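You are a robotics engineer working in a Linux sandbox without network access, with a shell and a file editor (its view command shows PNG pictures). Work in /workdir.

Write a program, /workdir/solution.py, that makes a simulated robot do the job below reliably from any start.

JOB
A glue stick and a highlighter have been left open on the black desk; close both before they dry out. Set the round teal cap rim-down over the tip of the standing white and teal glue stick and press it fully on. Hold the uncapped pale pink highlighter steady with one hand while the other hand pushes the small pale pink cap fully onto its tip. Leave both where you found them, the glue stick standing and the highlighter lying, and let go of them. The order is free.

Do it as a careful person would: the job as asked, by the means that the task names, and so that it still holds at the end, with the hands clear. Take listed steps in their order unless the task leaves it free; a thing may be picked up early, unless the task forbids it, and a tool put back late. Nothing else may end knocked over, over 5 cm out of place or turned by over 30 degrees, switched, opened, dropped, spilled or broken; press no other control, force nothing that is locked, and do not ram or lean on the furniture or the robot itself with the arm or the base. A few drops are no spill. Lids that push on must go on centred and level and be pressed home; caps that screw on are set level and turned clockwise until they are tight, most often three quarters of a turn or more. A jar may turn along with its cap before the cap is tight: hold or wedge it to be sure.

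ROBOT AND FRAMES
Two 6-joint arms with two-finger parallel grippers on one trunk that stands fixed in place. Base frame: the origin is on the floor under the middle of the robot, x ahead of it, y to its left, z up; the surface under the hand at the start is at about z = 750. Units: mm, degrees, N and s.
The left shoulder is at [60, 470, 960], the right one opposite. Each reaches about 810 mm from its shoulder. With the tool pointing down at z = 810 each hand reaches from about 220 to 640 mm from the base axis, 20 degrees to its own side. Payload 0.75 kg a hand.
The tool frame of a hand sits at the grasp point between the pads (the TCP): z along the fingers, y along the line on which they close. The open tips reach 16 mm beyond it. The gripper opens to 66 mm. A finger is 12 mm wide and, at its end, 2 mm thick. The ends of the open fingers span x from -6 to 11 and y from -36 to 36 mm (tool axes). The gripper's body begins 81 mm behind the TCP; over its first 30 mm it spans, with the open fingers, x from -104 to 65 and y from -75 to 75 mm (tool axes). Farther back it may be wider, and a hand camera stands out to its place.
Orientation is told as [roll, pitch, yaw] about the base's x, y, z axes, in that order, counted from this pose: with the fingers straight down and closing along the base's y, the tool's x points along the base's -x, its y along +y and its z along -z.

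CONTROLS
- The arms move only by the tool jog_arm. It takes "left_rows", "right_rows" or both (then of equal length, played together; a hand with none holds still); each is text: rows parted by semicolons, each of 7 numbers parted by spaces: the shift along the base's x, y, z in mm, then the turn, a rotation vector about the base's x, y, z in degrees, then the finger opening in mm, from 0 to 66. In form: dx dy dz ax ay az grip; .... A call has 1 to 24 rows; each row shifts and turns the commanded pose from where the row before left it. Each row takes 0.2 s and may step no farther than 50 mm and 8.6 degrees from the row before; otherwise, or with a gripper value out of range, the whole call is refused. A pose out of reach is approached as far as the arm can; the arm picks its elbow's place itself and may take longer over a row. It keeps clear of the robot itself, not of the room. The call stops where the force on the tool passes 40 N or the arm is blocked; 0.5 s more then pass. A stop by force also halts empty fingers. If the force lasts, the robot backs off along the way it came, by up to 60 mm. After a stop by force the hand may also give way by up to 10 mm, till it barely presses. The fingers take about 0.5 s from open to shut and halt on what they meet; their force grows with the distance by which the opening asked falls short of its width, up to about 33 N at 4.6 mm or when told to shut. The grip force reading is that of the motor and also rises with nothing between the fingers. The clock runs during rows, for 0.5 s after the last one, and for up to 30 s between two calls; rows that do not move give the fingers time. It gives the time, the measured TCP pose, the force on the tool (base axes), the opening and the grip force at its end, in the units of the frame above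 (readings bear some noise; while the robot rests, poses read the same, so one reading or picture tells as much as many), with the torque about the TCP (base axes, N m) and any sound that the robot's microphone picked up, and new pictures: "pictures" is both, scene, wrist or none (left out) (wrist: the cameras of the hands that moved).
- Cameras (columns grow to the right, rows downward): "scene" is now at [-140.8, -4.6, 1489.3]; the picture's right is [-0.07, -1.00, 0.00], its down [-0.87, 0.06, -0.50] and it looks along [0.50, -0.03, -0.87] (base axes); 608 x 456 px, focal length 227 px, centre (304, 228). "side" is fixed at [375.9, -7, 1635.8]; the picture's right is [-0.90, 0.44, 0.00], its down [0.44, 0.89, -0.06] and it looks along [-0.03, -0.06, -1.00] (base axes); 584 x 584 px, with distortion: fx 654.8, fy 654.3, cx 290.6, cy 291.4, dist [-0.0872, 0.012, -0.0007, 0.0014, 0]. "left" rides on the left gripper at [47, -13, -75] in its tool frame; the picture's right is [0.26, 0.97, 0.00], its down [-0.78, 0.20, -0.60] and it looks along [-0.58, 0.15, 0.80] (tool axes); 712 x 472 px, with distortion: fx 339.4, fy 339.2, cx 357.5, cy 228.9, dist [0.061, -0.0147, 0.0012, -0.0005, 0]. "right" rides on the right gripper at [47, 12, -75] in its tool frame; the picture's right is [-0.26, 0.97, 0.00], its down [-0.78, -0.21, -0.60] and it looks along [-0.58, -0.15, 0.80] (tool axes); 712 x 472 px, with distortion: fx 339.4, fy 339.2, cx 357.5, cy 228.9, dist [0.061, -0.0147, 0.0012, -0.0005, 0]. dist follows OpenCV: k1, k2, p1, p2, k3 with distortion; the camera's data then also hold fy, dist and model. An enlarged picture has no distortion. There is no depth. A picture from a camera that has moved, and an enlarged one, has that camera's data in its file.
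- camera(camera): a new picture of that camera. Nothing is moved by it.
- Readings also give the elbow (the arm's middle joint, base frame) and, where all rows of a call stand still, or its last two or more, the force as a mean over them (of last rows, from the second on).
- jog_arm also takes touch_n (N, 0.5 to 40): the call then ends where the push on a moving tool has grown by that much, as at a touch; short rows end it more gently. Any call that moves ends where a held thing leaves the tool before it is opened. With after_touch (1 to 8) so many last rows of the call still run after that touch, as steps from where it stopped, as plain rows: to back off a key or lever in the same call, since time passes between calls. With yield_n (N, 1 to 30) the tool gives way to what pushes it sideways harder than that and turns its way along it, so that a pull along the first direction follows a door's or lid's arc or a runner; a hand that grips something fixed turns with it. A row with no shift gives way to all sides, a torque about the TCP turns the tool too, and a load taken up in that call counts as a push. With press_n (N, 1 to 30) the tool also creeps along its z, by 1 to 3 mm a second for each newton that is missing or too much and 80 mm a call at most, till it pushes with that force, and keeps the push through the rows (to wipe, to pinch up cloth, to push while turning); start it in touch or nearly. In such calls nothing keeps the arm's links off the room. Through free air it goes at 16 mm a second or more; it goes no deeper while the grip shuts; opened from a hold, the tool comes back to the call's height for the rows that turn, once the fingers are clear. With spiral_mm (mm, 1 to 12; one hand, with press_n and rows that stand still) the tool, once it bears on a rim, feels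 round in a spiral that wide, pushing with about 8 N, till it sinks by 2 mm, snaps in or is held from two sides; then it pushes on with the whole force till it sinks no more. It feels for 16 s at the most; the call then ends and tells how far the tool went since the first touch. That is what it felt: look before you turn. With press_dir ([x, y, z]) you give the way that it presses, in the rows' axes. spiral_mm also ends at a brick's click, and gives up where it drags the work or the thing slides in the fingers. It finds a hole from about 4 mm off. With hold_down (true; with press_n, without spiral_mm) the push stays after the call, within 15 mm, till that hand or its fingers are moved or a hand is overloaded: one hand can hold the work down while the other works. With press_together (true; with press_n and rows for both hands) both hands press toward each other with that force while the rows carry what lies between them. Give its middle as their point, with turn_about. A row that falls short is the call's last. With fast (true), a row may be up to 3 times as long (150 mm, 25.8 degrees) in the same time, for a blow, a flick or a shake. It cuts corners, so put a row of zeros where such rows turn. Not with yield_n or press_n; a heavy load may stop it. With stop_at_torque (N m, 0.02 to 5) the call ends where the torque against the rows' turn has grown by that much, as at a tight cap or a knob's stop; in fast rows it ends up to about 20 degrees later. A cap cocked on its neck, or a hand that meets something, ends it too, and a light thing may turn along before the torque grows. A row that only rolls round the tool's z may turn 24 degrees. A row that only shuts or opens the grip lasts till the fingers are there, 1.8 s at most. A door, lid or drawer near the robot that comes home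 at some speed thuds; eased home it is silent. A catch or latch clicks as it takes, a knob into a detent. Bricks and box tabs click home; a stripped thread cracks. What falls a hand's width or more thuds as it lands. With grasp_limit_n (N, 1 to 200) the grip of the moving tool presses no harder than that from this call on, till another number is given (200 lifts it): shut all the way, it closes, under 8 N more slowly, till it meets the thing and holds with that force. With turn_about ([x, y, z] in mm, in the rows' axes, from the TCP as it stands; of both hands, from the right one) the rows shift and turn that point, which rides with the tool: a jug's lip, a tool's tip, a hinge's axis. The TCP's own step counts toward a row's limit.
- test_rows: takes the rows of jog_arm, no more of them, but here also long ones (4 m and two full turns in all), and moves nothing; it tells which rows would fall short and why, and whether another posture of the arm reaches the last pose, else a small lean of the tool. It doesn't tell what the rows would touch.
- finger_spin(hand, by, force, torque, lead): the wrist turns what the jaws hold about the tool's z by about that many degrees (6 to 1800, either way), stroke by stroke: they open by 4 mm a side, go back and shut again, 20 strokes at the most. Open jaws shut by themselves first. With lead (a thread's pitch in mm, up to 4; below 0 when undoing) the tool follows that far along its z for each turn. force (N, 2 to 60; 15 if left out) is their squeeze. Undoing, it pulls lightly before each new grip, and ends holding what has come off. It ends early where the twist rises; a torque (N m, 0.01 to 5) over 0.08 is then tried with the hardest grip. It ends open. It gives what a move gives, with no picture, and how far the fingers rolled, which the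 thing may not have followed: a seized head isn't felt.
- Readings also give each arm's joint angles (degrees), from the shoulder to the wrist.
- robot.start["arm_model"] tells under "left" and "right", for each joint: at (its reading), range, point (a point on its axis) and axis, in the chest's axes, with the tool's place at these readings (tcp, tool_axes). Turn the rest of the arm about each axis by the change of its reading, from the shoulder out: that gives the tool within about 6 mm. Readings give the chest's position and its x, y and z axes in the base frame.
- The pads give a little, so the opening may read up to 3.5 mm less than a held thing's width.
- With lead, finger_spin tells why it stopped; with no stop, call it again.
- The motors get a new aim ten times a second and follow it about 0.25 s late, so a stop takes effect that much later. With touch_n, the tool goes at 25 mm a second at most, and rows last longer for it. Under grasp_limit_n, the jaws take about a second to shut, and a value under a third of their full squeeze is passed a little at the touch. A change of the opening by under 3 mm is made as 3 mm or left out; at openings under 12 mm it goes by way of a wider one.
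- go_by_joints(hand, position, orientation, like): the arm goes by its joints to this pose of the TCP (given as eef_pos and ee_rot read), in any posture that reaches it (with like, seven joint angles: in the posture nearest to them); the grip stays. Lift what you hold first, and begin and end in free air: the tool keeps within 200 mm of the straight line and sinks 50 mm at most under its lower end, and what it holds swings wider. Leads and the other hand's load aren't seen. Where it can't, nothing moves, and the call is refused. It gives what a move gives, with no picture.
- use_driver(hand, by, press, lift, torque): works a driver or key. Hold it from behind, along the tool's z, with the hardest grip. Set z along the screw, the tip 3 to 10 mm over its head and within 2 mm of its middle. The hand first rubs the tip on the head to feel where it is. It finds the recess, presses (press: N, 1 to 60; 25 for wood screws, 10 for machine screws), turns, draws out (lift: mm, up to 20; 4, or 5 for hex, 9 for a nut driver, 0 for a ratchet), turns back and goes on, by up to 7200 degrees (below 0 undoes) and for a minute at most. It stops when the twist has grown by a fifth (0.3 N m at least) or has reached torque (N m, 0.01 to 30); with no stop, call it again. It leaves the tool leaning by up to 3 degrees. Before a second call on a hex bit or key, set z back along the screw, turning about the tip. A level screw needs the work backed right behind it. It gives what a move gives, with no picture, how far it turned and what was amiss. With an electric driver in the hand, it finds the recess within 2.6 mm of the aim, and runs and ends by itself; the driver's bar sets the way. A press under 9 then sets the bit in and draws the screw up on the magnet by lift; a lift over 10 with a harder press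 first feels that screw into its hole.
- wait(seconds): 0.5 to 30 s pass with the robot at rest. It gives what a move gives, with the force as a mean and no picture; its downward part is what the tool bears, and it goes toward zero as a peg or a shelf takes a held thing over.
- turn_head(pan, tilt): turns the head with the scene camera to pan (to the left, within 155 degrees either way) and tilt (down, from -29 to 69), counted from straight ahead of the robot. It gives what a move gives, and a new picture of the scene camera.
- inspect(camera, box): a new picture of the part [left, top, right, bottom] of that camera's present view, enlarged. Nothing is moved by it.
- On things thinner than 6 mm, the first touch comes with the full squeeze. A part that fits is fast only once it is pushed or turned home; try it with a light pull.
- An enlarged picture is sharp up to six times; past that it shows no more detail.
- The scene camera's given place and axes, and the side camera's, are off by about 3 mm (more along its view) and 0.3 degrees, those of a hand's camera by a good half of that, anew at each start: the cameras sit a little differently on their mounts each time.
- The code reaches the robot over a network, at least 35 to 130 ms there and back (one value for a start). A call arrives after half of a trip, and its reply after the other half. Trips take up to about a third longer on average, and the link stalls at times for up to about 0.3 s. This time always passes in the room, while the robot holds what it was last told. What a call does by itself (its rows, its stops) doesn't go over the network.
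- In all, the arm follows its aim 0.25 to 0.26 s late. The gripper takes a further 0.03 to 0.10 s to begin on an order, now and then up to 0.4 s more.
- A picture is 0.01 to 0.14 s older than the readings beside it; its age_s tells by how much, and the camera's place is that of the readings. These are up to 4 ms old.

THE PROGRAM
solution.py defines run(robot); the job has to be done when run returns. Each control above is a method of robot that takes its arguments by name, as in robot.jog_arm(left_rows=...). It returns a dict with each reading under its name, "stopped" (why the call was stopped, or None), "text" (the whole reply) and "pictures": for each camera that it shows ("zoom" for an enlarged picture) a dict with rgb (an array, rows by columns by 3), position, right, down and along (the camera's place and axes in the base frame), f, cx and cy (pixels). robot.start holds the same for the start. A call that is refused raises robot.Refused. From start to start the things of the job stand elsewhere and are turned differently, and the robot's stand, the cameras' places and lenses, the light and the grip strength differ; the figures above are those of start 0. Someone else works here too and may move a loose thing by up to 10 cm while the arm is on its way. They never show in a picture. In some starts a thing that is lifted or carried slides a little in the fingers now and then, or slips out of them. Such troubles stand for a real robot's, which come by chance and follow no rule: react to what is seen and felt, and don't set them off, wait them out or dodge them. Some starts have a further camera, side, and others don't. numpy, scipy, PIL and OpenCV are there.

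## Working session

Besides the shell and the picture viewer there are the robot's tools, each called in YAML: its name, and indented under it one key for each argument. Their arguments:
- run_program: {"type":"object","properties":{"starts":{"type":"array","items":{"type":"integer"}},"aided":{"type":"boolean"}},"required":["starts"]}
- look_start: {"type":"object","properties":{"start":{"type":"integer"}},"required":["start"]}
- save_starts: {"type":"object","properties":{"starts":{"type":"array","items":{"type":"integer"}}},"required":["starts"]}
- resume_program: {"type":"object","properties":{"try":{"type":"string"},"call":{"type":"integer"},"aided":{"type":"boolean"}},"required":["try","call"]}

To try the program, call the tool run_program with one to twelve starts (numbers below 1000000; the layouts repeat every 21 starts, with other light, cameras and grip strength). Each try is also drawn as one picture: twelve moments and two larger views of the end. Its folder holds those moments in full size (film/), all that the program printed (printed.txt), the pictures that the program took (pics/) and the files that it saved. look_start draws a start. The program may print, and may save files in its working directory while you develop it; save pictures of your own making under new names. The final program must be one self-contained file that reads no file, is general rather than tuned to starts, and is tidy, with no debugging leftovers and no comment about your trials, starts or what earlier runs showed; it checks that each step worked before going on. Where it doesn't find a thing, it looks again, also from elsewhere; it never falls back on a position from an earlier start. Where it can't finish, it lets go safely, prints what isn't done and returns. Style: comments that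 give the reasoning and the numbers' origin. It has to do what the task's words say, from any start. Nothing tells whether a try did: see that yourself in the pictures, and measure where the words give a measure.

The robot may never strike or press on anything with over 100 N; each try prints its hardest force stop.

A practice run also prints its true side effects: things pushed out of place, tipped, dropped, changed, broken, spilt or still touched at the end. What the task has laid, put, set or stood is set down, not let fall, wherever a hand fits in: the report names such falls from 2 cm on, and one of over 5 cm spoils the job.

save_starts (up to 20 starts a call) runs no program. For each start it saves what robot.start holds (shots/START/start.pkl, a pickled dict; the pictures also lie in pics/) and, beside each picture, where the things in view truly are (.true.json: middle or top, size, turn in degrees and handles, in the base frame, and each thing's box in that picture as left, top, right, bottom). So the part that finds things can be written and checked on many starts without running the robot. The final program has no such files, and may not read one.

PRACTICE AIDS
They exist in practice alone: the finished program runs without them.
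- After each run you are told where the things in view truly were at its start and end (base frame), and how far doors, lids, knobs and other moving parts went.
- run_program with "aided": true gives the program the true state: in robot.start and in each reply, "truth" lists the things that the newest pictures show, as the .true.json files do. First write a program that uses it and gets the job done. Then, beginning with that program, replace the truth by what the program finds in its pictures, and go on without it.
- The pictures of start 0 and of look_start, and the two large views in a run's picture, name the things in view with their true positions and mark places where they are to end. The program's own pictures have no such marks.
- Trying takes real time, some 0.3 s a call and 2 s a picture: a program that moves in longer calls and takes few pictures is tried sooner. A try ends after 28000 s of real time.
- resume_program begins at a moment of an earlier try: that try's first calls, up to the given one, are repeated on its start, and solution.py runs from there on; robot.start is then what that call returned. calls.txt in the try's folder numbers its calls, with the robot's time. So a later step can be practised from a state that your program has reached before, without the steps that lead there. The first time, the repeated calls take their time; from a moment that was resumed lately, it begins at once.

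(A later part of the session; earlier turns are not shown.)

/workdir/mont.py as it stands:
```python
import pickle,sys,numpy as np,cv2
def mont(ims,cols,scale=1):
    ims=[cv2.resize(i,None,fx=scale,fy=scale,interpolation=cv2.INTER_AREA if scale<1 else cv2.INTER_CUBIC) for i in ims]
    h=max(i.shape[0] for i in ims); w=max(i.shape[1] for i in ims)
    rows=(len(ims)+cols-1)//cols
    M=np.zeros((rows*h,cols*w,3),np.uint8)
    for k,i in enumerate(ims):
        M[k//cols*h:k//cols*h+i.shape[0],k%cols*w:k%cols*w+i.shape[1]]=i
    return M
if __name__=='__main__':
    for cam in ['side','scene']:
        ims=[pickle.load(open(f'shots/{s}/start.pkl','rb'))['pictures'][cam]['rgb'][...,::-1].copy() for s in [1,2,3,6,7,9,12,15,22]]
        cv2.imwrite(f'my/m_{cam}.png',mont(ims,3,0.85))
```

View /workdir/my/m_side.png

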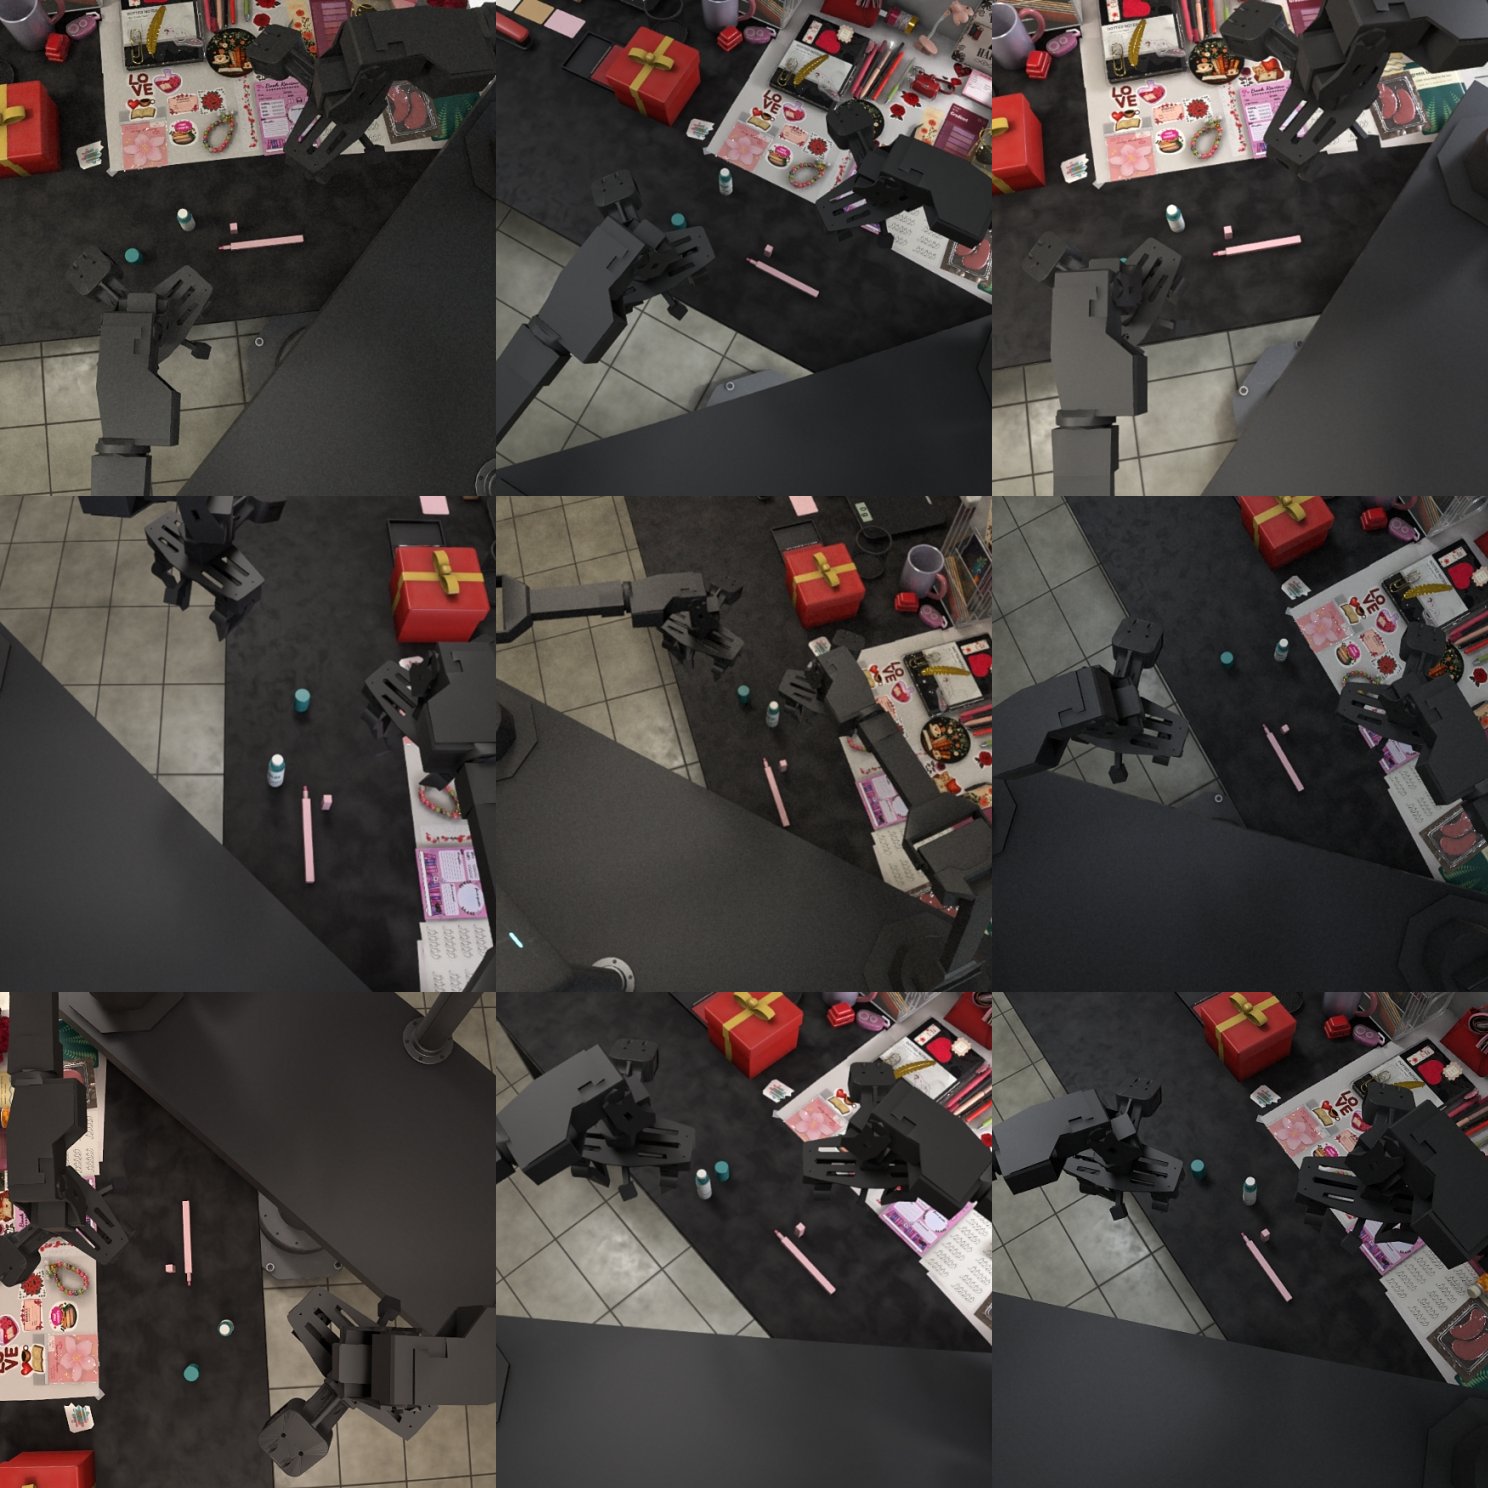

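View /workdir/my/m_scene.png

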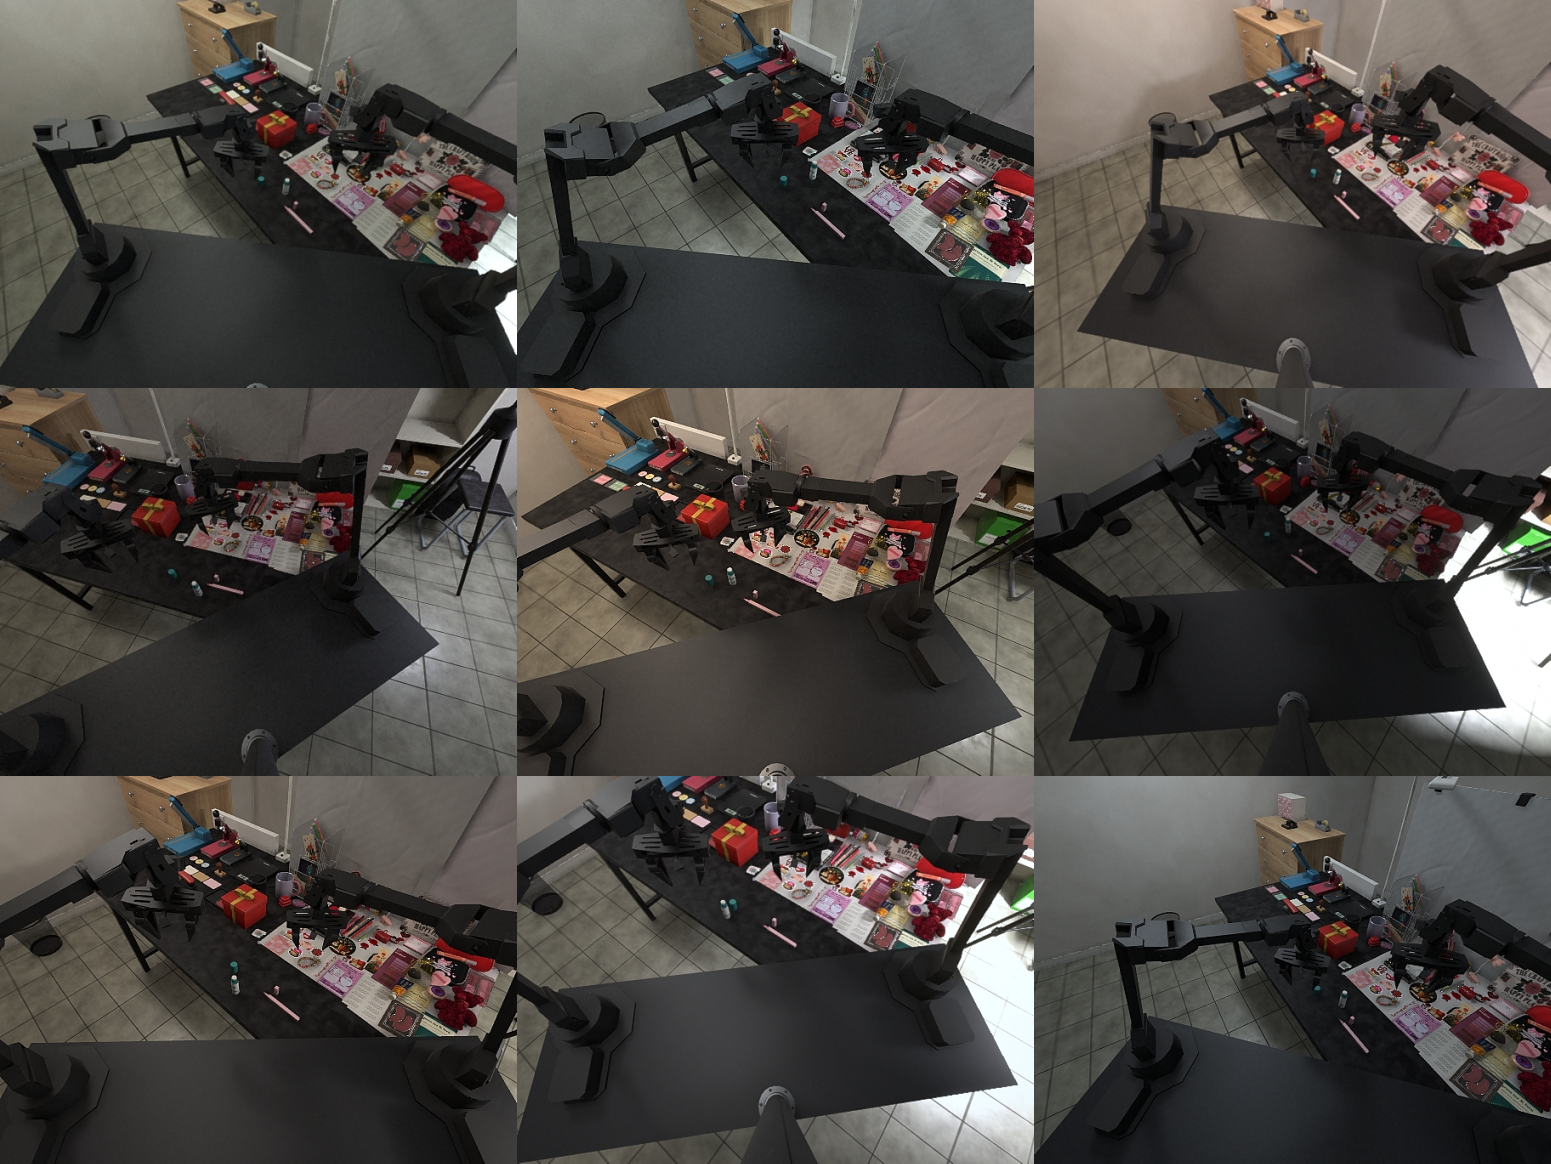

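```bash
cd /workdir; cat > solution.py <<'E'
import numpy as np, cv2, pickle
from scipy.spatial.transform import Rotation as Rot
R0=np.diag([-1.,1,-1])
def ori(rpy): return Rot.from_euler('xyz',rpy,degrees=True).as_matrix()@R0
def proj(p,X):
    d=np.array(X)-p['position']; z=d@p['along']
    return np.array([p['cx']+p['f']*(d@p['right'])/z,p['cy']+p['f']*(d@p['down'])/z])
def run(robot):
    st=robot.start
    T={t['name']:t for t in st['truth']}
    print(st['truth'])
    log=[]
    last=[st]
    def move(h,pos,rpy,grip=66,**kw):
        r=last[0]
        d=np.array(pos)-r[h+'_eef_pos']
        rv=Rot.from_matrix(ori(rpy)@ori(r[h+'_ee_rot']).T).as_rotvec(degrees=True)
        n=int(max(1,np.ceil(np.linalg.norm(d)/35),np.ceil(np.linalg.norm(rv)/8)))
        row=' '.join('%.3f'%v for v in [*(d/n),*(rv/n),grip])
        r=robot.jog_arm(**{h+'_rows':';'.join([row]*n)},**kw)
        last[0]=r
        print('goal',pos,rpy); print(r['text'])
        return r
    for cam in ['scene','side']:
        for n in ['glue stick','highlighter cap']:
            u=proj(st['pictures'][cam],T[n]['centre'])
            w,h=(50,38) if cam=='scene' else (48,48)
            r=robot.inspect(camera=cam,box=[int(u[0]-w),int(u[1]-h),int(u[0]+w),int(u[1]+h)])
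            print(r['text'], {k:(v if k!='rgb' else v.shape) for k,v in r['pictures']['zoom'].items()})
    move('right',[300,-330,1000],[0,0,0])
    g=np.array(T['glue stick']['centre'])
    move('left',[g[0]+20,g[1],870],[0,0,0])
    r=move('left',[g[0]+20,g[1],870],[0,0,0],pictures='wrist')
    print(r.get('truth'))
    robot.inspect(camera='left',box=[200,20,500,220])
    c=np.array(T['highlighter cap']['centre'])
    move('left',[c[0],c[1],870],[0,0,-45])
    move('left',[c[0],c[1],810],[0,0,-45])
    r=move('left',[c[0],c[1],810],[0,0,-45],pictures='both')
    robot.inspect(camera='left',box=[200,0,500,200])
    robot.camera(camera='side')
E
```

```text
(no output)
```

run_program:
  starts: [0]
  aided: true

```text
start 0: the program ran to its end; ended at 7 s after 13 calls; force stops 0; side effects: none; picture: runs/003_start0/film.png
truly, at the start (base frame, mm): glue stick middle [494.0, -74.0, 791.0], turned 92.0 degrees; highlighter middle [364.0, -116.0, 756.0], turned -45.0 degrees; glue stick cap middle [523.0, 42.0, 767.0], turned -135.0 degrees; highlighter cap middle [417.0, -106.0, 768.0], turned -135.0 degrees; review notepad middle [478.0, -340.0, 752.0], turned -134.0 degrees; bead bracelet middle [556.0, -236.0, 755.0], turned -135.0 degrees; chilli sticker sheet middle [402.0, -430.0, 750.0], its own corners [[381.0, -324.0, 750.0], [295.0, -413.0, 751.0], [424.0, -537.0, 750.0], [510.0, -448.0, 750.0]], 100% lying open; flower ruler middle [548.0, -302.0, 751.0], turned -134.0 degrees
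truly, at the end (base frame, mm): glue stick middle [494.0, -74.0, 791.0], turned 92.0 degrees; highlighter middle [364.0, -116.0, 756.0], turned -45.0 degrees; highlighter cap middle [417.0, -106.0, 768.0], turned -135.0 degrees; glue stick cap middle [523.0, 42.0, 767.0], turned -135.0 degrees; chilli sticker sheet middle [402.0, -430.0, 750.0], its own corners [[381.0, -324.0, 750.0], [295.0, -413.0, 751.0], [424.0, -537.0, 750.0], [510.0, -448.0, 750.0]], 100% lying open; eye patch sachet middle [307.0, -498.0, 754.0], turned -130.0 degrees; tube cap middle [387.0, -492.0, 764.0], turned 42.0 degrees; review notepad middle [478.0, -340.0, 752.0], turned -134.0 degrees; hand cream tube middle [424.0, -534.0, 760.0], turned 42.0 degrees; blossom note pack middle [662.0, -140.0, 751.0], turned -135.0 degrees; bead bracelet middle [556.0, -236.0, 755.0], turned -135.0 degrees; face mask sachet middle [251.0, -568.0, 751.0], turned -133.0 degrees; reading sticker middle [610.0, -194.0, 750.0], turned -135.0 degrees; flower ruler middle [548.0, -302.0, 751.0], turned -134.0 degrees; cushion sticker middle [547.0, -422.0, 750.0], turned -135.0 degrees; lip mask sachet middle [394.0, -584.0, 752.0], turned -134.0 degrees
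 as far as the arm can: row 1 (row 1: the arm is stretched; short by 25.0 mm and 7.0 degrees)
right_eef_pos: [298.0, -330.0, 999.3]
right_ee_rot: [0.0, 0.8, 0.0]
right_contact_force: [9.9, 7.4, 3.0]
right_ft_torque: [-0.13, 0.37, -0.01]
right_finger_gap: 66.0
right_gripper_force: 0.0
right_joint angles: [30.2, -13.8, 0.0, 116.6, 0.5, 77.9, 30.0]
right_elbow: [48.0, -477.2, 1265.8]
left joints allow a turn about the tool's z of: [220.0, -120.0]
chest position: [-0.0, 0.1, 960.2]
chest axes: [[1.0, 0.0, 0.0], [0.0, 1.0, 0.0], [0.0, 0.0, 1.0]]
head pan, tilt: [-3.9, 60.2]
goal [np.float64(417.0), np.float64(-106.0), 810] [0, 0, -45]
clock: 5.8
left_eef_pos: [408.1, 18.7, 958.6]
left_ee_rot: [0.5, 0.5, -2.1]
left_contact_force: [-3.6, 4.2, 2.0]
left_ft_torque: [0.18, 0.25, 0.04]
left_finger_gap: 66.0
left_gripper_force: 0.1
left_joint angles: [52.3, 58.8, 0.0, 12.8, 0.1, 109.0, 50.2]
left_elbow: [236.1, 242.1, 1063.9]
left hand out of reach, approached as far as the arm can: row 1 (row 1: the arm is stretched; short by 29.0 mm and 6.0 degrees)
right_eef_pos: [297.9, -330.1, 999.3]
right_ee_rot: [0.0, 0.8, 0.0]
right_contact_force: [9.8, 6.2, 1.6]
right_ft_torque: [-0.15, 0.32, -0.04]
right_finger_gap: 66.0
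right_gripper_force: 0.1
right_joint angles: [30.1, -13.9, 0.0, 116.7, 0.5, 77.9, 30.0]
right_elbow: [48.0, -477.2, 1265.8]
left joints allow a turn about the tool's z of: [220.0, -120.0]
chest position: [-0.0, 0.1, 960.2]
chest axes: [[1.0, 0.0, 0.0], [0.0, 1.0, 0.0], [0.0, 0.0, 1.0]]
head pan, tilt: [-3.9, 60.2]
goal [np.float64(417.0), np.float64(-106.0), 810] [0, 0, -45]
clock: 6.6
left_eef_pos: [408.1, 16.6, 955.7]
left_ee_rot: [0.3, 0.4, -2.8]
left_contact_force: [-3.5, 4.5, 3.2]
left_ft_torque: [0.27, 0.25, 0.04]
left_finger_gap: 66.0
left_gripper_force: 0.1
left_joint angles: [52.4, 59.3, 0.0, 12.6, 0.1, 108.7, 49.7]
left_elbow: [236.1, 240.9, 1062.0]
left hand out of reach, approached as far as the arm can: row 1 (row 1: the arm is stretched; short by 30.0 mm and 6.0 degrees)
right_eef_pos: [297.8, -330.2, 999.3]
right_ee_rot: [0.0, 0.8, 0.0]
right_contact_force: [9.1, 6.0, 2.6]
right_ft_torque: [-0.13, 0.34, -0.01]
right_finger_gap: 66.0
right_gripper_force: 0.0
right_joint angles: [30.1, -13.9, 0.0, 116.7, 0.5, 77.9, 30.0]
right_elbow: [48.0, -477.2, 1265.8]
left joints allow a turn about the tool's z of: [220.0, -120.0]
chest position: [-0.0, 0.1, 960.2]
chest axes: [[1.0, 0.0, 0.0], [0.0, 1.0, 0.0], [0.0, 0.0, 1.0]]
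head pan, tilt: [-3.9, 60.2]
```

```bash
cd /workdir; ls -R runs/003_start0; cat runs/003_start0/calls.txt; head -c 9000 runs/003_start0/printed.txt | tail -c 7000
```

```text
runs/003_start0:
calls.txt
film
film.png
pics
printed.txt
solution.py

runs/003_start0/film:
00_0s.png
01_0s.png
02_5s.png
03_5s.png
04_5s.png
05_5s.png
06_7s.png
07_7s.png
08_7s.png
09_7s.png
10_7s.png
11_7s.png

runs/003_start0/pics:
000_left.json
000_left.png
000_right.json
000_right.png
000_scene.json
000_scene.png
000_side.json
000_side.png
001_zoom.json
001_zoom.png
002_zoom.json
002_zoom.png
003_zoom.json
003_zoom.png
004_zoom.json
004_zoom.png
007_left.json
007_left.png
008_zoom.json
008_zoom.png
012_left.json
012_left.png
012_scene.json
012_scene.png
013_zoom.json
013_zoom.png
014_side.json
014_side.png
1 0.1 s inspect
2 0.1 s inspect
3 0.2 s inspect
4 0.3 s inspect
5 2.0 s jog_arm
6 3.4 s jog_arm
7 4.2 s jog_arm
8 4.3 s inspect
9 5.0 s jog_arm
10 5.8 s jog_arm
11 6.6 s jog_arm
12 6.6 s inspect
13 6.7 s camera
array([ 375.9,   -7. , 1635.8]), 'right': array([-0.8962,  0.4436,  0.    ]), 'down': array([ 0.4427,  0.8945, -0.0629]), 'along': array([-0.0279, -0.0564, -0.998 ]), 'f': 3938.1, 'cx': 930.8, 'cy': 81.9, 'age_s': 0.084, 'rgb': (584, 584, 3)}
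6.06 times; it has an f, cx and cy of its own {'position': array([ 375.9,   -7. , 1635.8]), 'right': array([-0.8962,  0.4436,  0.    ]), 'down': array([ 0.4427,  0.8945, -0.0629]), 'along': array([-0.0279, -0.0564, -0.998 ]), 'f': 3965.7, 'cx': 666.2, 'cy': 367.3, 'age_s': 0.088, 'rgb': (584, 584, 3)}
goal [300, -330, 1000] [0, 0, 0]
clock: 2.0
left_eef_pos: [345.5, 77.8, 1025.5]
left_ee_rot: [0.6, 0.5, -0.1]
left_contact_force: [-0.7, 0.5, -0.2]
left_ft_torque: [-0.1, 0.0, 0.0]
left_finger_gap: 66.0
left_gripper_force: 0.0
left_joint angles: [54.0, 27.0, 0.0, 58.3, 0.0, 95.6, 53.8]
left_elbow: [171.1, 317.0, 1199.9]
right_eef_pos: [298.0, -328.9, 1000.0]
right_ee_rot: [0.0, 0.9, 0.0]
right_contact_force: [11.5, 7.8, 4.1]
right_ft_torque: [-0.25, 0.3, -0.02]
right_finger_gap: 66.0
right_gripper_force: 0.0
right_joint angles: [30.3, -13.7, 0.0, 116.3, 0.5, 78.2, 30.1]
right_elbow: [49.0, -477.0, 1266.1]
right joints allow a turn about the tool's z of: [140.0, -200.0]
chest position: [-0.0, 0.1, 960.2]
chest axes: [[1.0, 0.0, 0.0], [0.0, 1.0, 0.0], [0.0, 0.0, 1.0]]
head pan, tilt: [-3.9, 60.2]
goal [np.float64(514.0), np.float64(-74.0), 870] [0, 0, 0]
clock: 3.4
left_eef_pos: [406.2, 22.1, 963.3]
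left_ee_rot: [0.9, 0.7, 0.0]
left_contact_force: [-3.8, 4.2, -0.2]
left_ft_torque: [0.34, 0.34, 0.04]
left_finger_gap: 66.0
left_gripper_force: 0.0
left_joint angles: [52.3, 57.3, 0.0, 15.0, 0.1, 108.9, 52.2]
left_elbow: [234.0, 245.0, 1072.0]
left hand out of reach, approached as far as the arm can: row 4 (row 4: the arm is stretched; short by 32.0 mm and 0.0 degrees)
right_eef_pos: [298.1, -329.9, 999.5]
right_ee_rot: [0.0, 0.8, 0.0]
right_contact_force: [11.3, 7.1, 3.2]
right_ft_torque: [-0.17, 0.37, -0.03]
right_finger_gap: 66.0
right_gripper_force: 0.0
right_joint angles: [30.2, -13.8, 0.0, 116.6, 0.5, 78.0, 30.0]
right_elbow: [48.0, -477.2, 1265.8]
left joints allow a turn about the tool's z of: [220.0, -120.0]
chest position: [-0.0, 0.1, 960.2]
chest axes: [[1.0, 0.0, 0.0], [0.0, 1.0, 0.0], [0.0, 0.0, 1.0]]
head pan, tilt: [-3.9, 60.2]
goal [np.float64(514.0), np.float64(-74.0), 870] [0, 0, 0]
clock: 4.2
left_eef_pos: [409.0, 19.5, 971.3]
left_ee_rot: [-0.5, -0.4, -0.1]
left_contact_force: [-0.5, -0.1, 3.1]
left_ft_torque: [-0.15, -0.1, 0.01]
left_finger_gap: 66.0
left_gripper_force: 0.1
left_joint angles: [52.2, 57.1, 0.0, 13.9, 0.1, 108.5, 52.1]
left_elbow: [233.9, 244.9, 1073.1]
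left hand out of reach, approached as far as the arm can: row 1 (row 1: the arm is stretched; short by 31.0 mm and 0.0 degrees)
right_eef_pos: [298.0, -329.9, 999.4]
right_ee_rot: [0.0, 0.8, 0.0]
right_contact_force: [9.4, 7.3, 3.3]
right_ft_torque: [-0.18, 0.38, -0.04]
right_finger_gap: 66.0
right_gripper_force: 0.0
right_joint angles: [30.2, -13.8, 0.0, 116.6, 0.5, 78.0, 30.0]
right_elbow: [48.0, -477.2, 1265.8]
left joints allow a turn about the tool's z of: [220.0, -120.0]
chest position: [-0.0, 0.1, 960.2]
chest axes: [[1.0, 0.0, 0.0], [0.0, 1.0, 0.0], [0.0, 0.0, 1.0]]
head pan, tilt: [-3.9, 60.2]
[{'name': 'glue stick', 'centre': [494.0, -74.0, 791.0], 'size': [24.0, 24.0, 82.0], 'yaw': 92.0, 'tilt': 0, 'foot_top_z': [750.0, 832.0]}, {'name': 'highlighter', 'centre': [364.0, -116.0, 756.0], 'size': [12.0, 12.0, 151.0], 'yaw': -45.0, 'tilt': 90, 'foot_top_z': [750.0, 762.0]}, {'name': 'highlighter cap', 'centre': [417.0, -106.0, 768.0], 'size': [12.0, 12.0, 36.0], 'yaw': -135.0, 'tilt': 0, 'foot_top_z': [750.0, 786.0]}, {'name': 'glue stick cap', 'centre': [523.0, 42.0, 767.0], 'size': [25.0, 25.0, 35.0], 'yaw': -135.0, 'tilt': 0, 'foot_top_z': [750.0, 785.0]}, {'name': 'chilli sticker sheet', 'centre': [402.0, -430.0, 750.0], 'corners': [[424.0, -537.0, 750.0], [510.0, -448.0, 750.0], [381.0, -324.0, 750.0], [295.0, -413.0, 751.0]], 'top_z': 752.0, 'own_corners': [[381.0, -324.0, 750.0], [295.0, -413.0, 751.0], [424.0, -537.0, 750.0], [510.0, -448.0, 750.0]], 'lies_open': 1.0}, {'name': 'eye patch sachet', 'centre': [307.0, -498.0, 754.0], 'size': [102.0, 129.0, 5.0], 'yaw': -130.0, 'tilt': 2, 'foot_top_z': [750.0, 758.0]}, {'name': 'tube cap', 'centre': [387.0, -492.0, 764.0], 'size': [21.0, 21.0, 12.0], 'yaw': 42.0, 'tilt': 86, 'foot_top_z': [752.0, 776.0]}, {'name':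 'review notepad', 'centre': [478.0, -340.0, 752.0], 'size': [105.0, 149.0, 5.0], 'yaw': -134.0, 'tilt': 0, 'foot_top_z': [750.0, 755.0]}, {'name': 'hand cream tube', 'centre': [424.0, -534.0, 760.0], 'size': [44.0, 26.0, 113.0], 'yaw': 42.0, 'tilt': 86, 'foot_top_z': [739.0, 781.0]}, {'name': 'face mask sachet', 'centre': [251.0, -568.0, 751.0], 'size': [116.0, 158.0, 3.0], 'yaw': -133.0, 'tilt': 0, 'foot_top_z': [750.0, 753.0]}, {'name': 'flower ruler', 'centre': [548.0, -302.0, 751.0], 'size': [30.0, 170.0, 2.0], 'yaw': -134.0, 'tilt': 0, 'foot_top_z': [750.0, 751.0]}, {'name': 'blossom note pack', 'centre': [662.0, -140.0, 751.0], 'size': [91.0, 118.0, 3.0], 'yaw': -135.0, 'tilt': 0, 'foot_top_z': [750.0, 753.0]}, {'name': 'bead bracelet', 'centre': [556.0, -236.0, 755.0], 'size': [66.0, 80.0, 10.0], 'yaw': -135.0, 'tilt': 0, 'foot_top_z': [750.0, 760.0]}, {'name': 'reading sticker', 'centre': [610.0, -194.0, 750.0], 'size': [55.0, 55.0, 0.0], 'yaw': -135.0, 'tilt': 0, 'foot_top_z': [750.0, 750.0]}, {'name': 'cushion sticker', 'centre': [547.0, -422.0, 750.0], 'size': [64.0, 57.0, 0.0], 'yaw': -135.0, 'tilt': 0, 'foot_top_z': [750.0, 750.0]}, {'name': 'lip mask sachet', 'centre': [394.0, -584.0, 752.0], 'size': [86.0, 110.0, 3.0], 'yaw': -134.0, 'tilt': 0, 'foot_top_z': [750.0, 753.0]}]
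goal [np.float64(417.0), np.float64(-106.0), 870] [0, 0, -45]
clock: 5.0
left_eef_pos: [409.4, 19.4, 966.7]
left_ee_rot: [-0.2, -0.1, -0.8]
left_contact_force: [-4.0, 4.2, 0.2]
left_ft_torque: [-0.28, -0.28, 0.05]
left_finger_gap: 66.0
left_gripper_force: 0.1
left_joint angles: [52.2, 58.0, 0.0, 13.0, 0.1, 108.8, 51.3]
left_elbow: [235.0, 243.9, 1069.1]
left hand out of reach, approached as far as the arm can: row 1 (row 1: the arm is stretched; short by 25.0 mm and 7.0 degrees)
right_eef_pos: [298.0, -330.0, 999.3]
right_ee_rot: [0.0, 0.8, 0.0]
right_contact_force: [9.9, 7.4, 3.0]
right_ft_torque: [-0.13, 0.37, -0.01]
right_finger_gap: 66.0
right_gripper_force: 0.0
right_joint angles: [30.2, -13.8, 0.0, 116.6, 0.5, 77.9, 30.0]
right_elbow: [48.0, -477.2, 1265.8]
left joints allow a turn about the tool's z of: [220.0, -120.0]
chest position: [-0.0, 0.1, 960.2]
chest axes: [[1.0, 0.0, 0.0], [0.0, 1.0, 0.0], [0.0, 0.0, 1.0]]
head pan, tilt: [-3.9, 60.2]
goal [np.float64(417.0), np.float64(-106.0), 810] [0, 0, -45]
clock: 5.8
left_eef_pos: [408.1, 18.7, 958.6]
left_ee_rot: [0.5, 0.5, -2.1]
left_contact_force: [-3.6, 4.2, 2.0]
left_ft_torque: [0.18, 0.25, 0.04]
left_finger_gap: 66.0
left_gripper_force: 
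```

View /workdir/runs/003_start0/film.png

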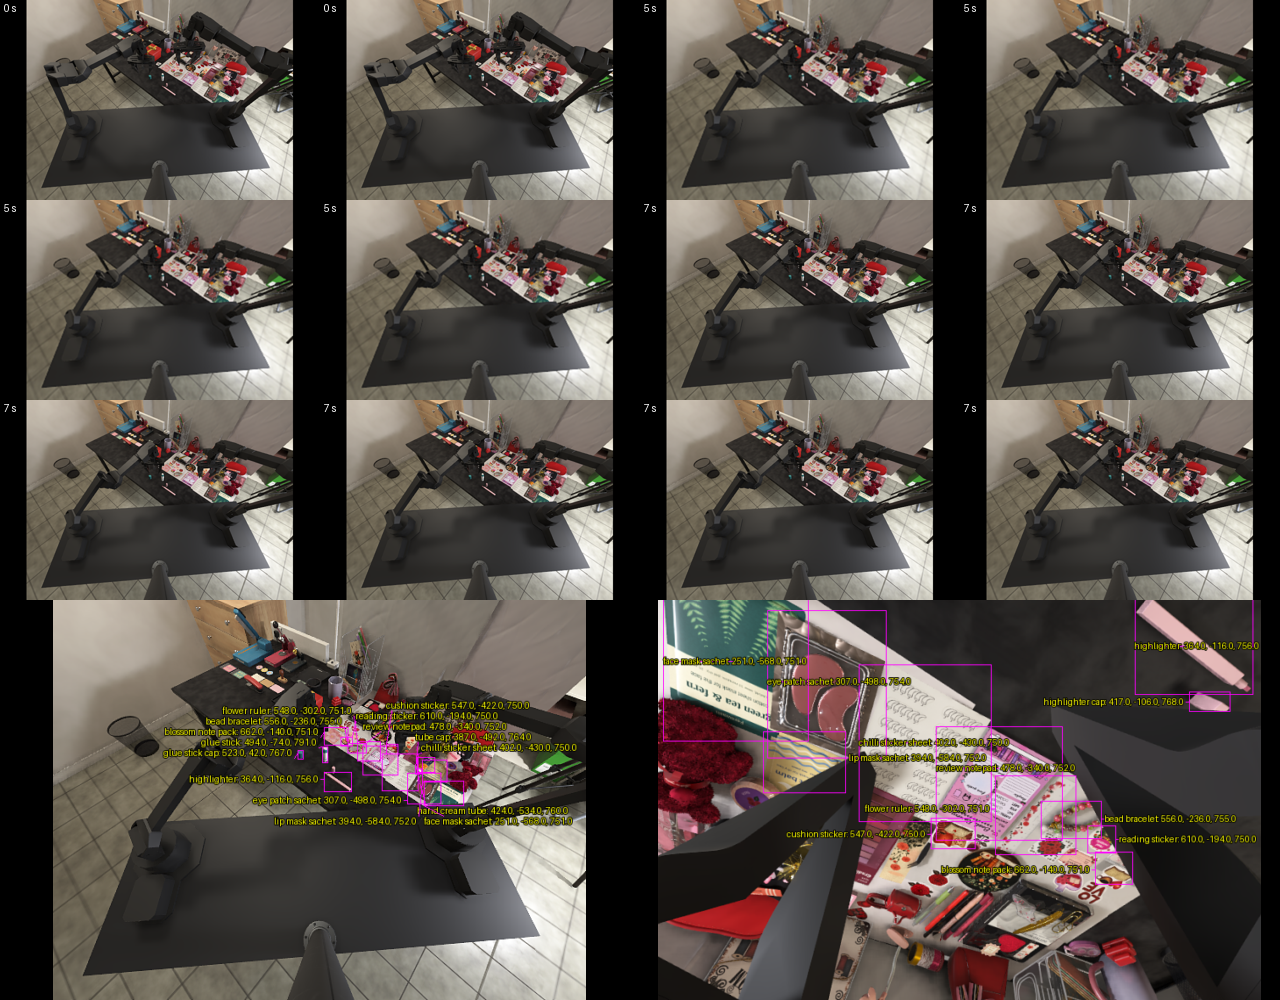

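```bash
cd /workdir; python3 -c "
from mont import *
d='runs/003_start0/pics/'
ims=[cv2.imread(d+f'00{i}_zoom.png') for i in (1,2,3,4)]
print([i.shape for i in ims])
cv2.imwrite('my/a.png',mont(ims,2))
ims=[cv2.imread(d+f) for f in ('007_left.png','008_zoom.png','012_left.png','013_zoom.png')]
print([i.shape for i in ims])
cv2.imwrite('my/b.png',mont(ims,2))
"
```

```text
[(456, 608, 3), (456, 608, 3), (584, 584, 3), (584, 584, 3)]
[(472, 712, 3), (475, 712, 3), (472, 712, 3), (475, 712, 3)]
```

View /workdir/my/a.png

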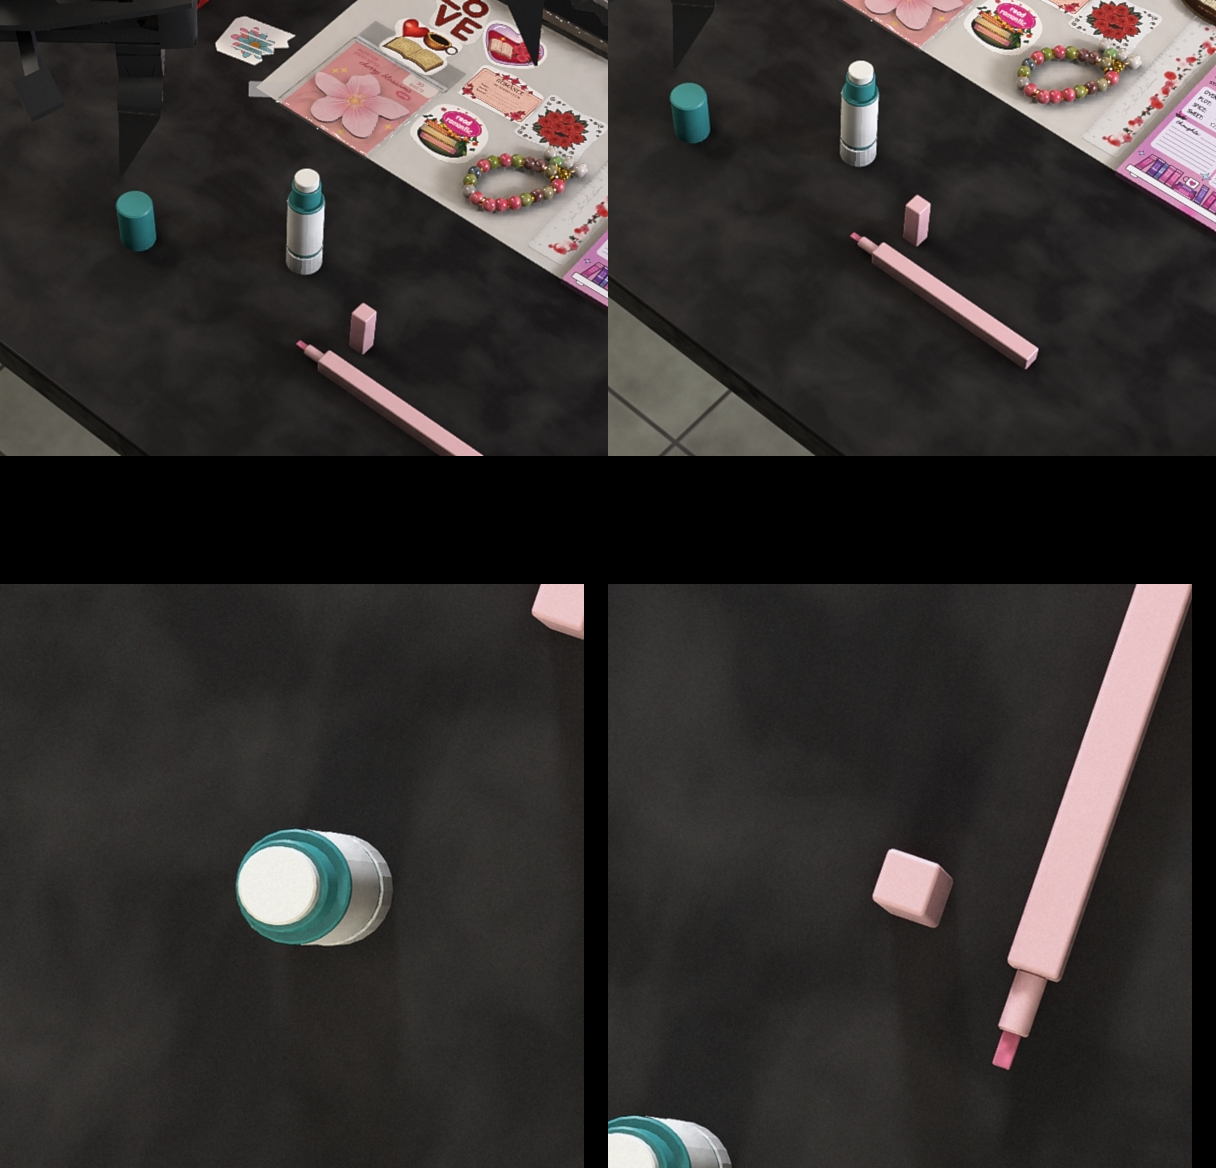

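View /workdir/my/b.png

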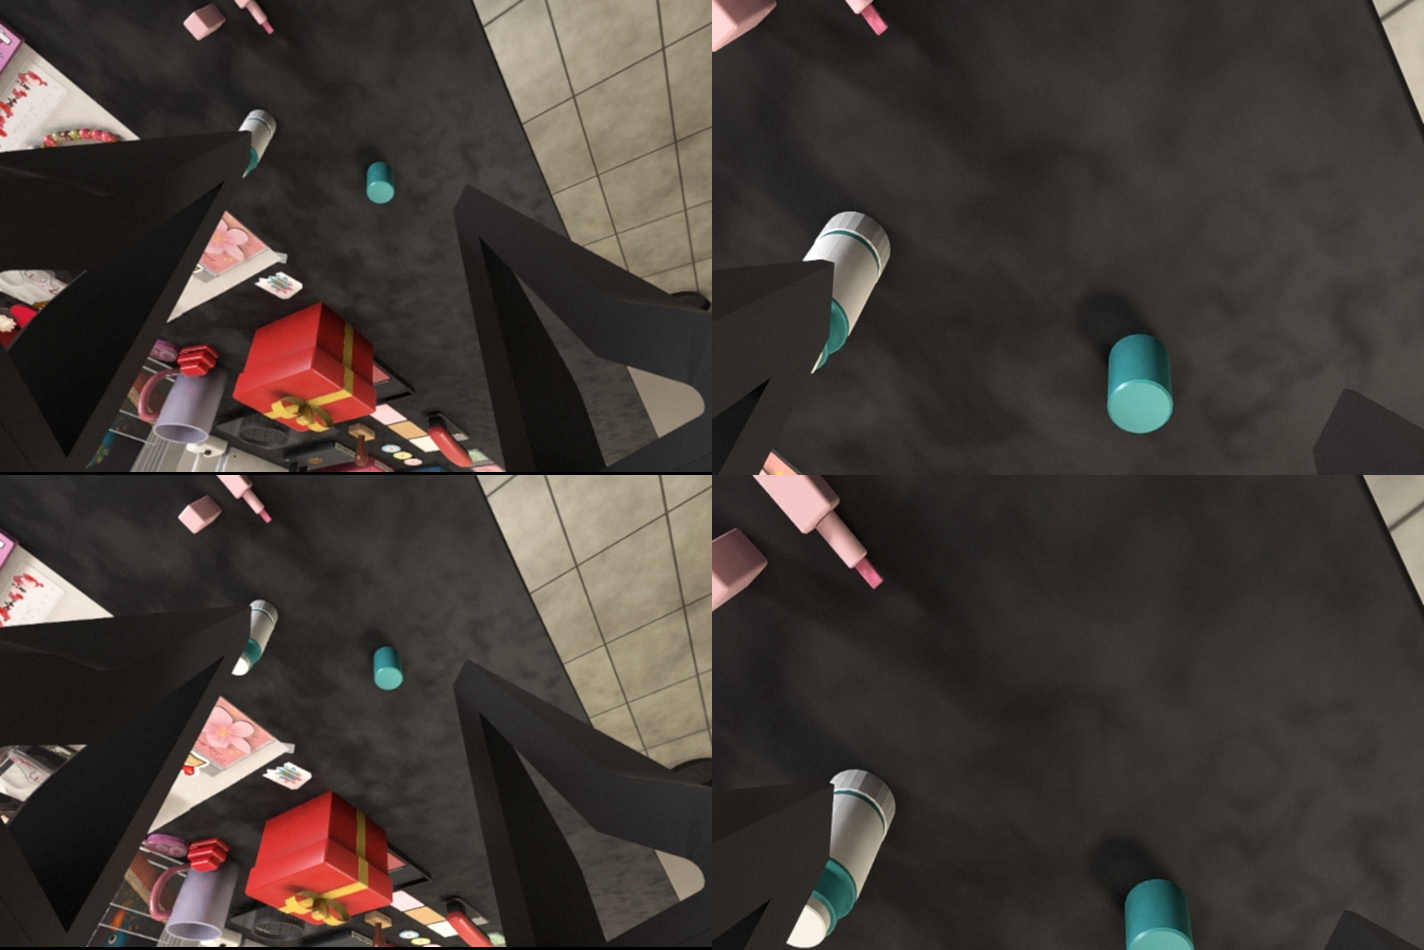

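```bash
cd /workdir; cat > calib0.py <<'E'
import json,pickle,numpy as np,cv2
from scipy.optimize import least_squares
from scipy.spatial.transform import Rotation as Rot
np.set_printoptions(precision=2,suppress=True,linewidth=160)
def K(p): return np.array([[p['f'],0,p['cx']],[0,p.get('fy',p['f']),p['cy']],[0,0,1.]])
def proj(p,X,R=None,t=None):
    R=np.array([p['right'],p['down'],p['along']]) if R is None else R
    t=p['position'] if t is None else t
    d=(np.atleast_2d(X)-t)@R.T
    return cv2.projectPoints(d,np.zeros(3),np.zeros(3),K(p),np.array(p.get('dist',[0]*5),float))[0][:,0]
def pts(t):
    c=np.array(t['centre']); s=t['size']; n=t['name']
    if n in('glue stick cap',):
        a=np.linspace(0,6.283,40)
        return np.array([[c[0]+12.5*np.cos(x),c[1]+12.5*np.sin(x),z] for x in a for z in(750,785)])
    if n=='highlighter cap' or n=='review notepad' or n=='flower ruler' or n=='blossom note pack':
        R=Rot.from_euler('z',t['yaw'],degrees=True).as_matrix()
        return np.array([c+R@(np.array([i,j,k])*s/2) for i in(-1,1) for j in(-1,1) for k in(-1,1)])
    if n=='highlighter':
        R=Rot.from_euler('z',45,degrees=True).as_matrix()
        return np.array([c+R@np.array([i,j*6,k*6]) for i in(-75.5,53) for j in(-1,1) for k in(-1,1)]+[c+R@np.array([75.5,j*2,0]) for j in(-1,1)])
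for s in range(0,20):
    st=pickle.load(open(f'shots/{s}/start.pkl','rb'))
    for cam in ['scene','right','left']:
        p=st['pictures'][cam]; T=json.load(open(f'shots/{s}/pics/000_{cam}.true.json'))['things']
        H,W=p['rgb'].shape[:2]
        o=[]
        for t in T:
            P=pts(t) if 'size' in t else None
            b=t['box']
            if P is None or min(b[:2])<2 or b[2]>W-3 or b[3]>H-3: continue
            u=proj(p,P); bb=np.r_[u.min(0),u.max(0)]
            o.append((t['name'][:15],((b-bb)[:2]+(b-bb)[2:])/2))
        print(s,cam,*[f'{n} {d}' for n,d in o])
E
python3 calib0.py
```

```text
Traceback (most recent call last):
  File "/workdir/calib0.py", line 30, in <module>
    b=t['box']
      ~^^^^^^^
KeyError: 'box'
```

```bash
cd /workdir; sed -i "s/b=t\['box'\]/b=t.get('box',[0,0,0,0])/" calib0.py; python3 calib0.py | cut -c1-150 | head -40
```

```text
0 scene highlighter [ 0.13 -1.72] glue stick cap [-0.04 -1.05] review notepad [-0.11 -1.26] flower ruler [-0.77  0.23]
0 right highlighter [10.08 -0.85] highlighter cap [ 9.02 -1.48] review notepad [13.9   0.04] flower ruler [10.62 -4.52]
0 left glue stick cap [30.83 -7.71] highlighter cap [34.7  10.57]
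1 scene highlighter [-1.27 -0.52] glue stick cap [-0.75 -0.01] highlighter cap [-0.9  -0.57] review notepad [-1.28 -0.88] flower ruler [-1.77  0.48] b
1 right highlighter cap [-11.45  14.07] review notepad [-0.07 12.67] flower ruler [-5.58  8.48] blossom note pa [-7.16  9.12]
1 left glue stick cap [27.66  6.03] highlighter cap [46.87 24.07] blossom note pa [90.41 15.68]
2 scene highlighter [-0.79 -1.04] highlighter cap [-0.64 -1.04] review notepad [-0.76 -0.89] glue stick cap [-0.8  -0.39] flower ruler [-2.36  0.41] b
2 right highlighter cap [ 22.19 -18.33] review notepad [  0.96 -41.81] flower ruler [  0.55 -36.63] blossom note pa [ -7.89 -18.  ]
2 left highlighter cap [ 14.26 -23.7 ] glue stick cap [ 0.07 -8.82]
3 scene highlighter [0.77 0.52] glue stick cap [0.48 0.49] highlighter cap [0.09 0.6 ] review notepad [0.28 0.44] blossom note pa [-1.66  1.86] flower
3 right highlighter [-8.05 -3.89] highlighter cap [-6.92 -5.34] review notepad [2.16 2.53] blossom note pa [ 2.42 -7.24] flower ruler [ 2.04 -3.37]
3 left glue stick cap [ 1.87 16.51] highlighter cap [28.4 19.4]
4 scene highlighter [-0.95  0.73] highlighter cap [-1.1   0.69] glue stick cap [-0.93  0.88] review notepad [-0.62  1.33] flower ruler [-1.34  1.75] b
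4 right highlighter [ -4.65 -11.08] highlighter cap [-7.74 -7.92] review notepad [-14.48 -25.36] flower ruler [ -3.42 -19.06] blossom note pa [-17.89 
4 left highlighter cap [ 5.8  -3.61] glue stick cap [1.62 0.41] blossom note pa [-13.93   9.74]
5 scene highlighter [-0.73 -1.3 ] highlighter cap [-0.68 -0.86] glue stick cap [-0.44 -0.67] review notepad [-0.46 -1.56] flower ruler [-1.3   0.42] b
5 right highlighter cap [  4.28 -19.29] glue stick cap [ 13.25 -41.24] review notepad [ 9.37 -5.5 ] flower ruler [ 10.31 -12.05] blossom note pa [ 14.
5 left highlighter cap [21.08  2.83] glue stick cap [9.95 2.24]
6 scene highlighter [1.7  0.71] highlighter cap [1.78 0.61] flower ruler [0.89 2.45] review notepad [1.89 0.66] glue stick cap [1.98 0.87] blossom not
6 right flower ruler [12.11 -5.82] review notepad [-1.62 -2.07] glue stick cap [  2.73 -33.82] blossom note pa [  7.5  -16.47]
6 left glue stick cap [3.63 6.66]
7 scene highlighter [-0.14 -1.39] highlighter cap [0.45 0.62] glue stick cap [0.47 0.83] flower ruler [0.02 1.76] review notepad [ 0.53 -0.09] blossom
7 right glue stick cap [-7.17 14.72] flower ruler [  0.18 -40.82] review notepad [ -8.58 -27.3 ] blossom note pa [-10.92  -4.68]
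7 left glue stick cap [ 0.65 13.02]
8 scene highlighter [0.07 0.26] glue stick cap [-0.86  0.14] highlighter cap [-0.4  0.7] review notepad [-0.41  0.48] flower ruler [-1.18  2.04] bloss
8 right highlighter [3.07 6.12] highlighter cap [3.08 4.07] review notepad [13.95  6.37] flower ruler [6.19 3.04] blossom note pa [6.7  4.73]
8 left glue stick cap [5.72 0.23] highlighter cap [7.16 3.2 ] blossom note pa [66.31  9.71]
9 scene highlighter [0.78 0.52] highlighter cap [0.72 0.79] review notepad [0.4  0.27] flower ruler [0.06 2.06] blossom note pa [-0.22  1.38] glue sti
9 right review notepad [  8.43 -11.9 ] flower ruler [ 10.18 -16.24] blossom note pa [-3.9 -9. ]
9 left highlighter cap [-17.65   8.15] glue stick cap [-14.57   9.98]
10 scene highlighter [ 0.08 -2.52] highlighter cap [-0.07 -1.94] glue stick cap [ 0.12 -2.18] review notepad [ 0.2  -1.79] flower ruler [-0.28 -0.3 ]
10 right highlighter [-6.2   6.21] highlighter cap [-2.13  1.94] review notepad [16.21 16.54] flower ruler [9.82 8.85]
10 left highlighter cap [-3.9 23.3] glue stick cap [1.22 6.52]
11 scene highlighter [0.05 0.18] glue stick cap [0.59 0.87] highlighter cap [0.  0.8] review notepad [-0.48  0.71] flower ruler [-1.35  2.12] blossom 
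11 right glue stick cap [ 13.14 -24.37] highlighter cap [ 6.06 -2.87] review notepad [15.59  8.01] flower ruler [12.53  1.31] blossom note pa [18.46  
11 left glue stick cap [-1.08 -3.77] highlighter cap [-2.95 -3.06]
12 scene highlighter [0.31 3.64] highlighter cap [-0.44  3.71] review notepad [0.   3.07] flower ruler [-1.36  4.61] blossom note pa [-2.93  5.1 ] glu
12 right review notepad [1.9  4.28] flower ruler [ 3.51 -3.95] blossom note pa [-2.69 -7.52]
12 left highlighter cap [-10.43  -7.76] glue stick cap [  5.6  -13.46]
13 scene highlighter [0.32 0.12] glue stick cap [-0.07  0.06] review notepad [ 0.07 -0.2 ] flower ruler [-0.91  1.32] blossom note pa [-1.25  1.14]
```

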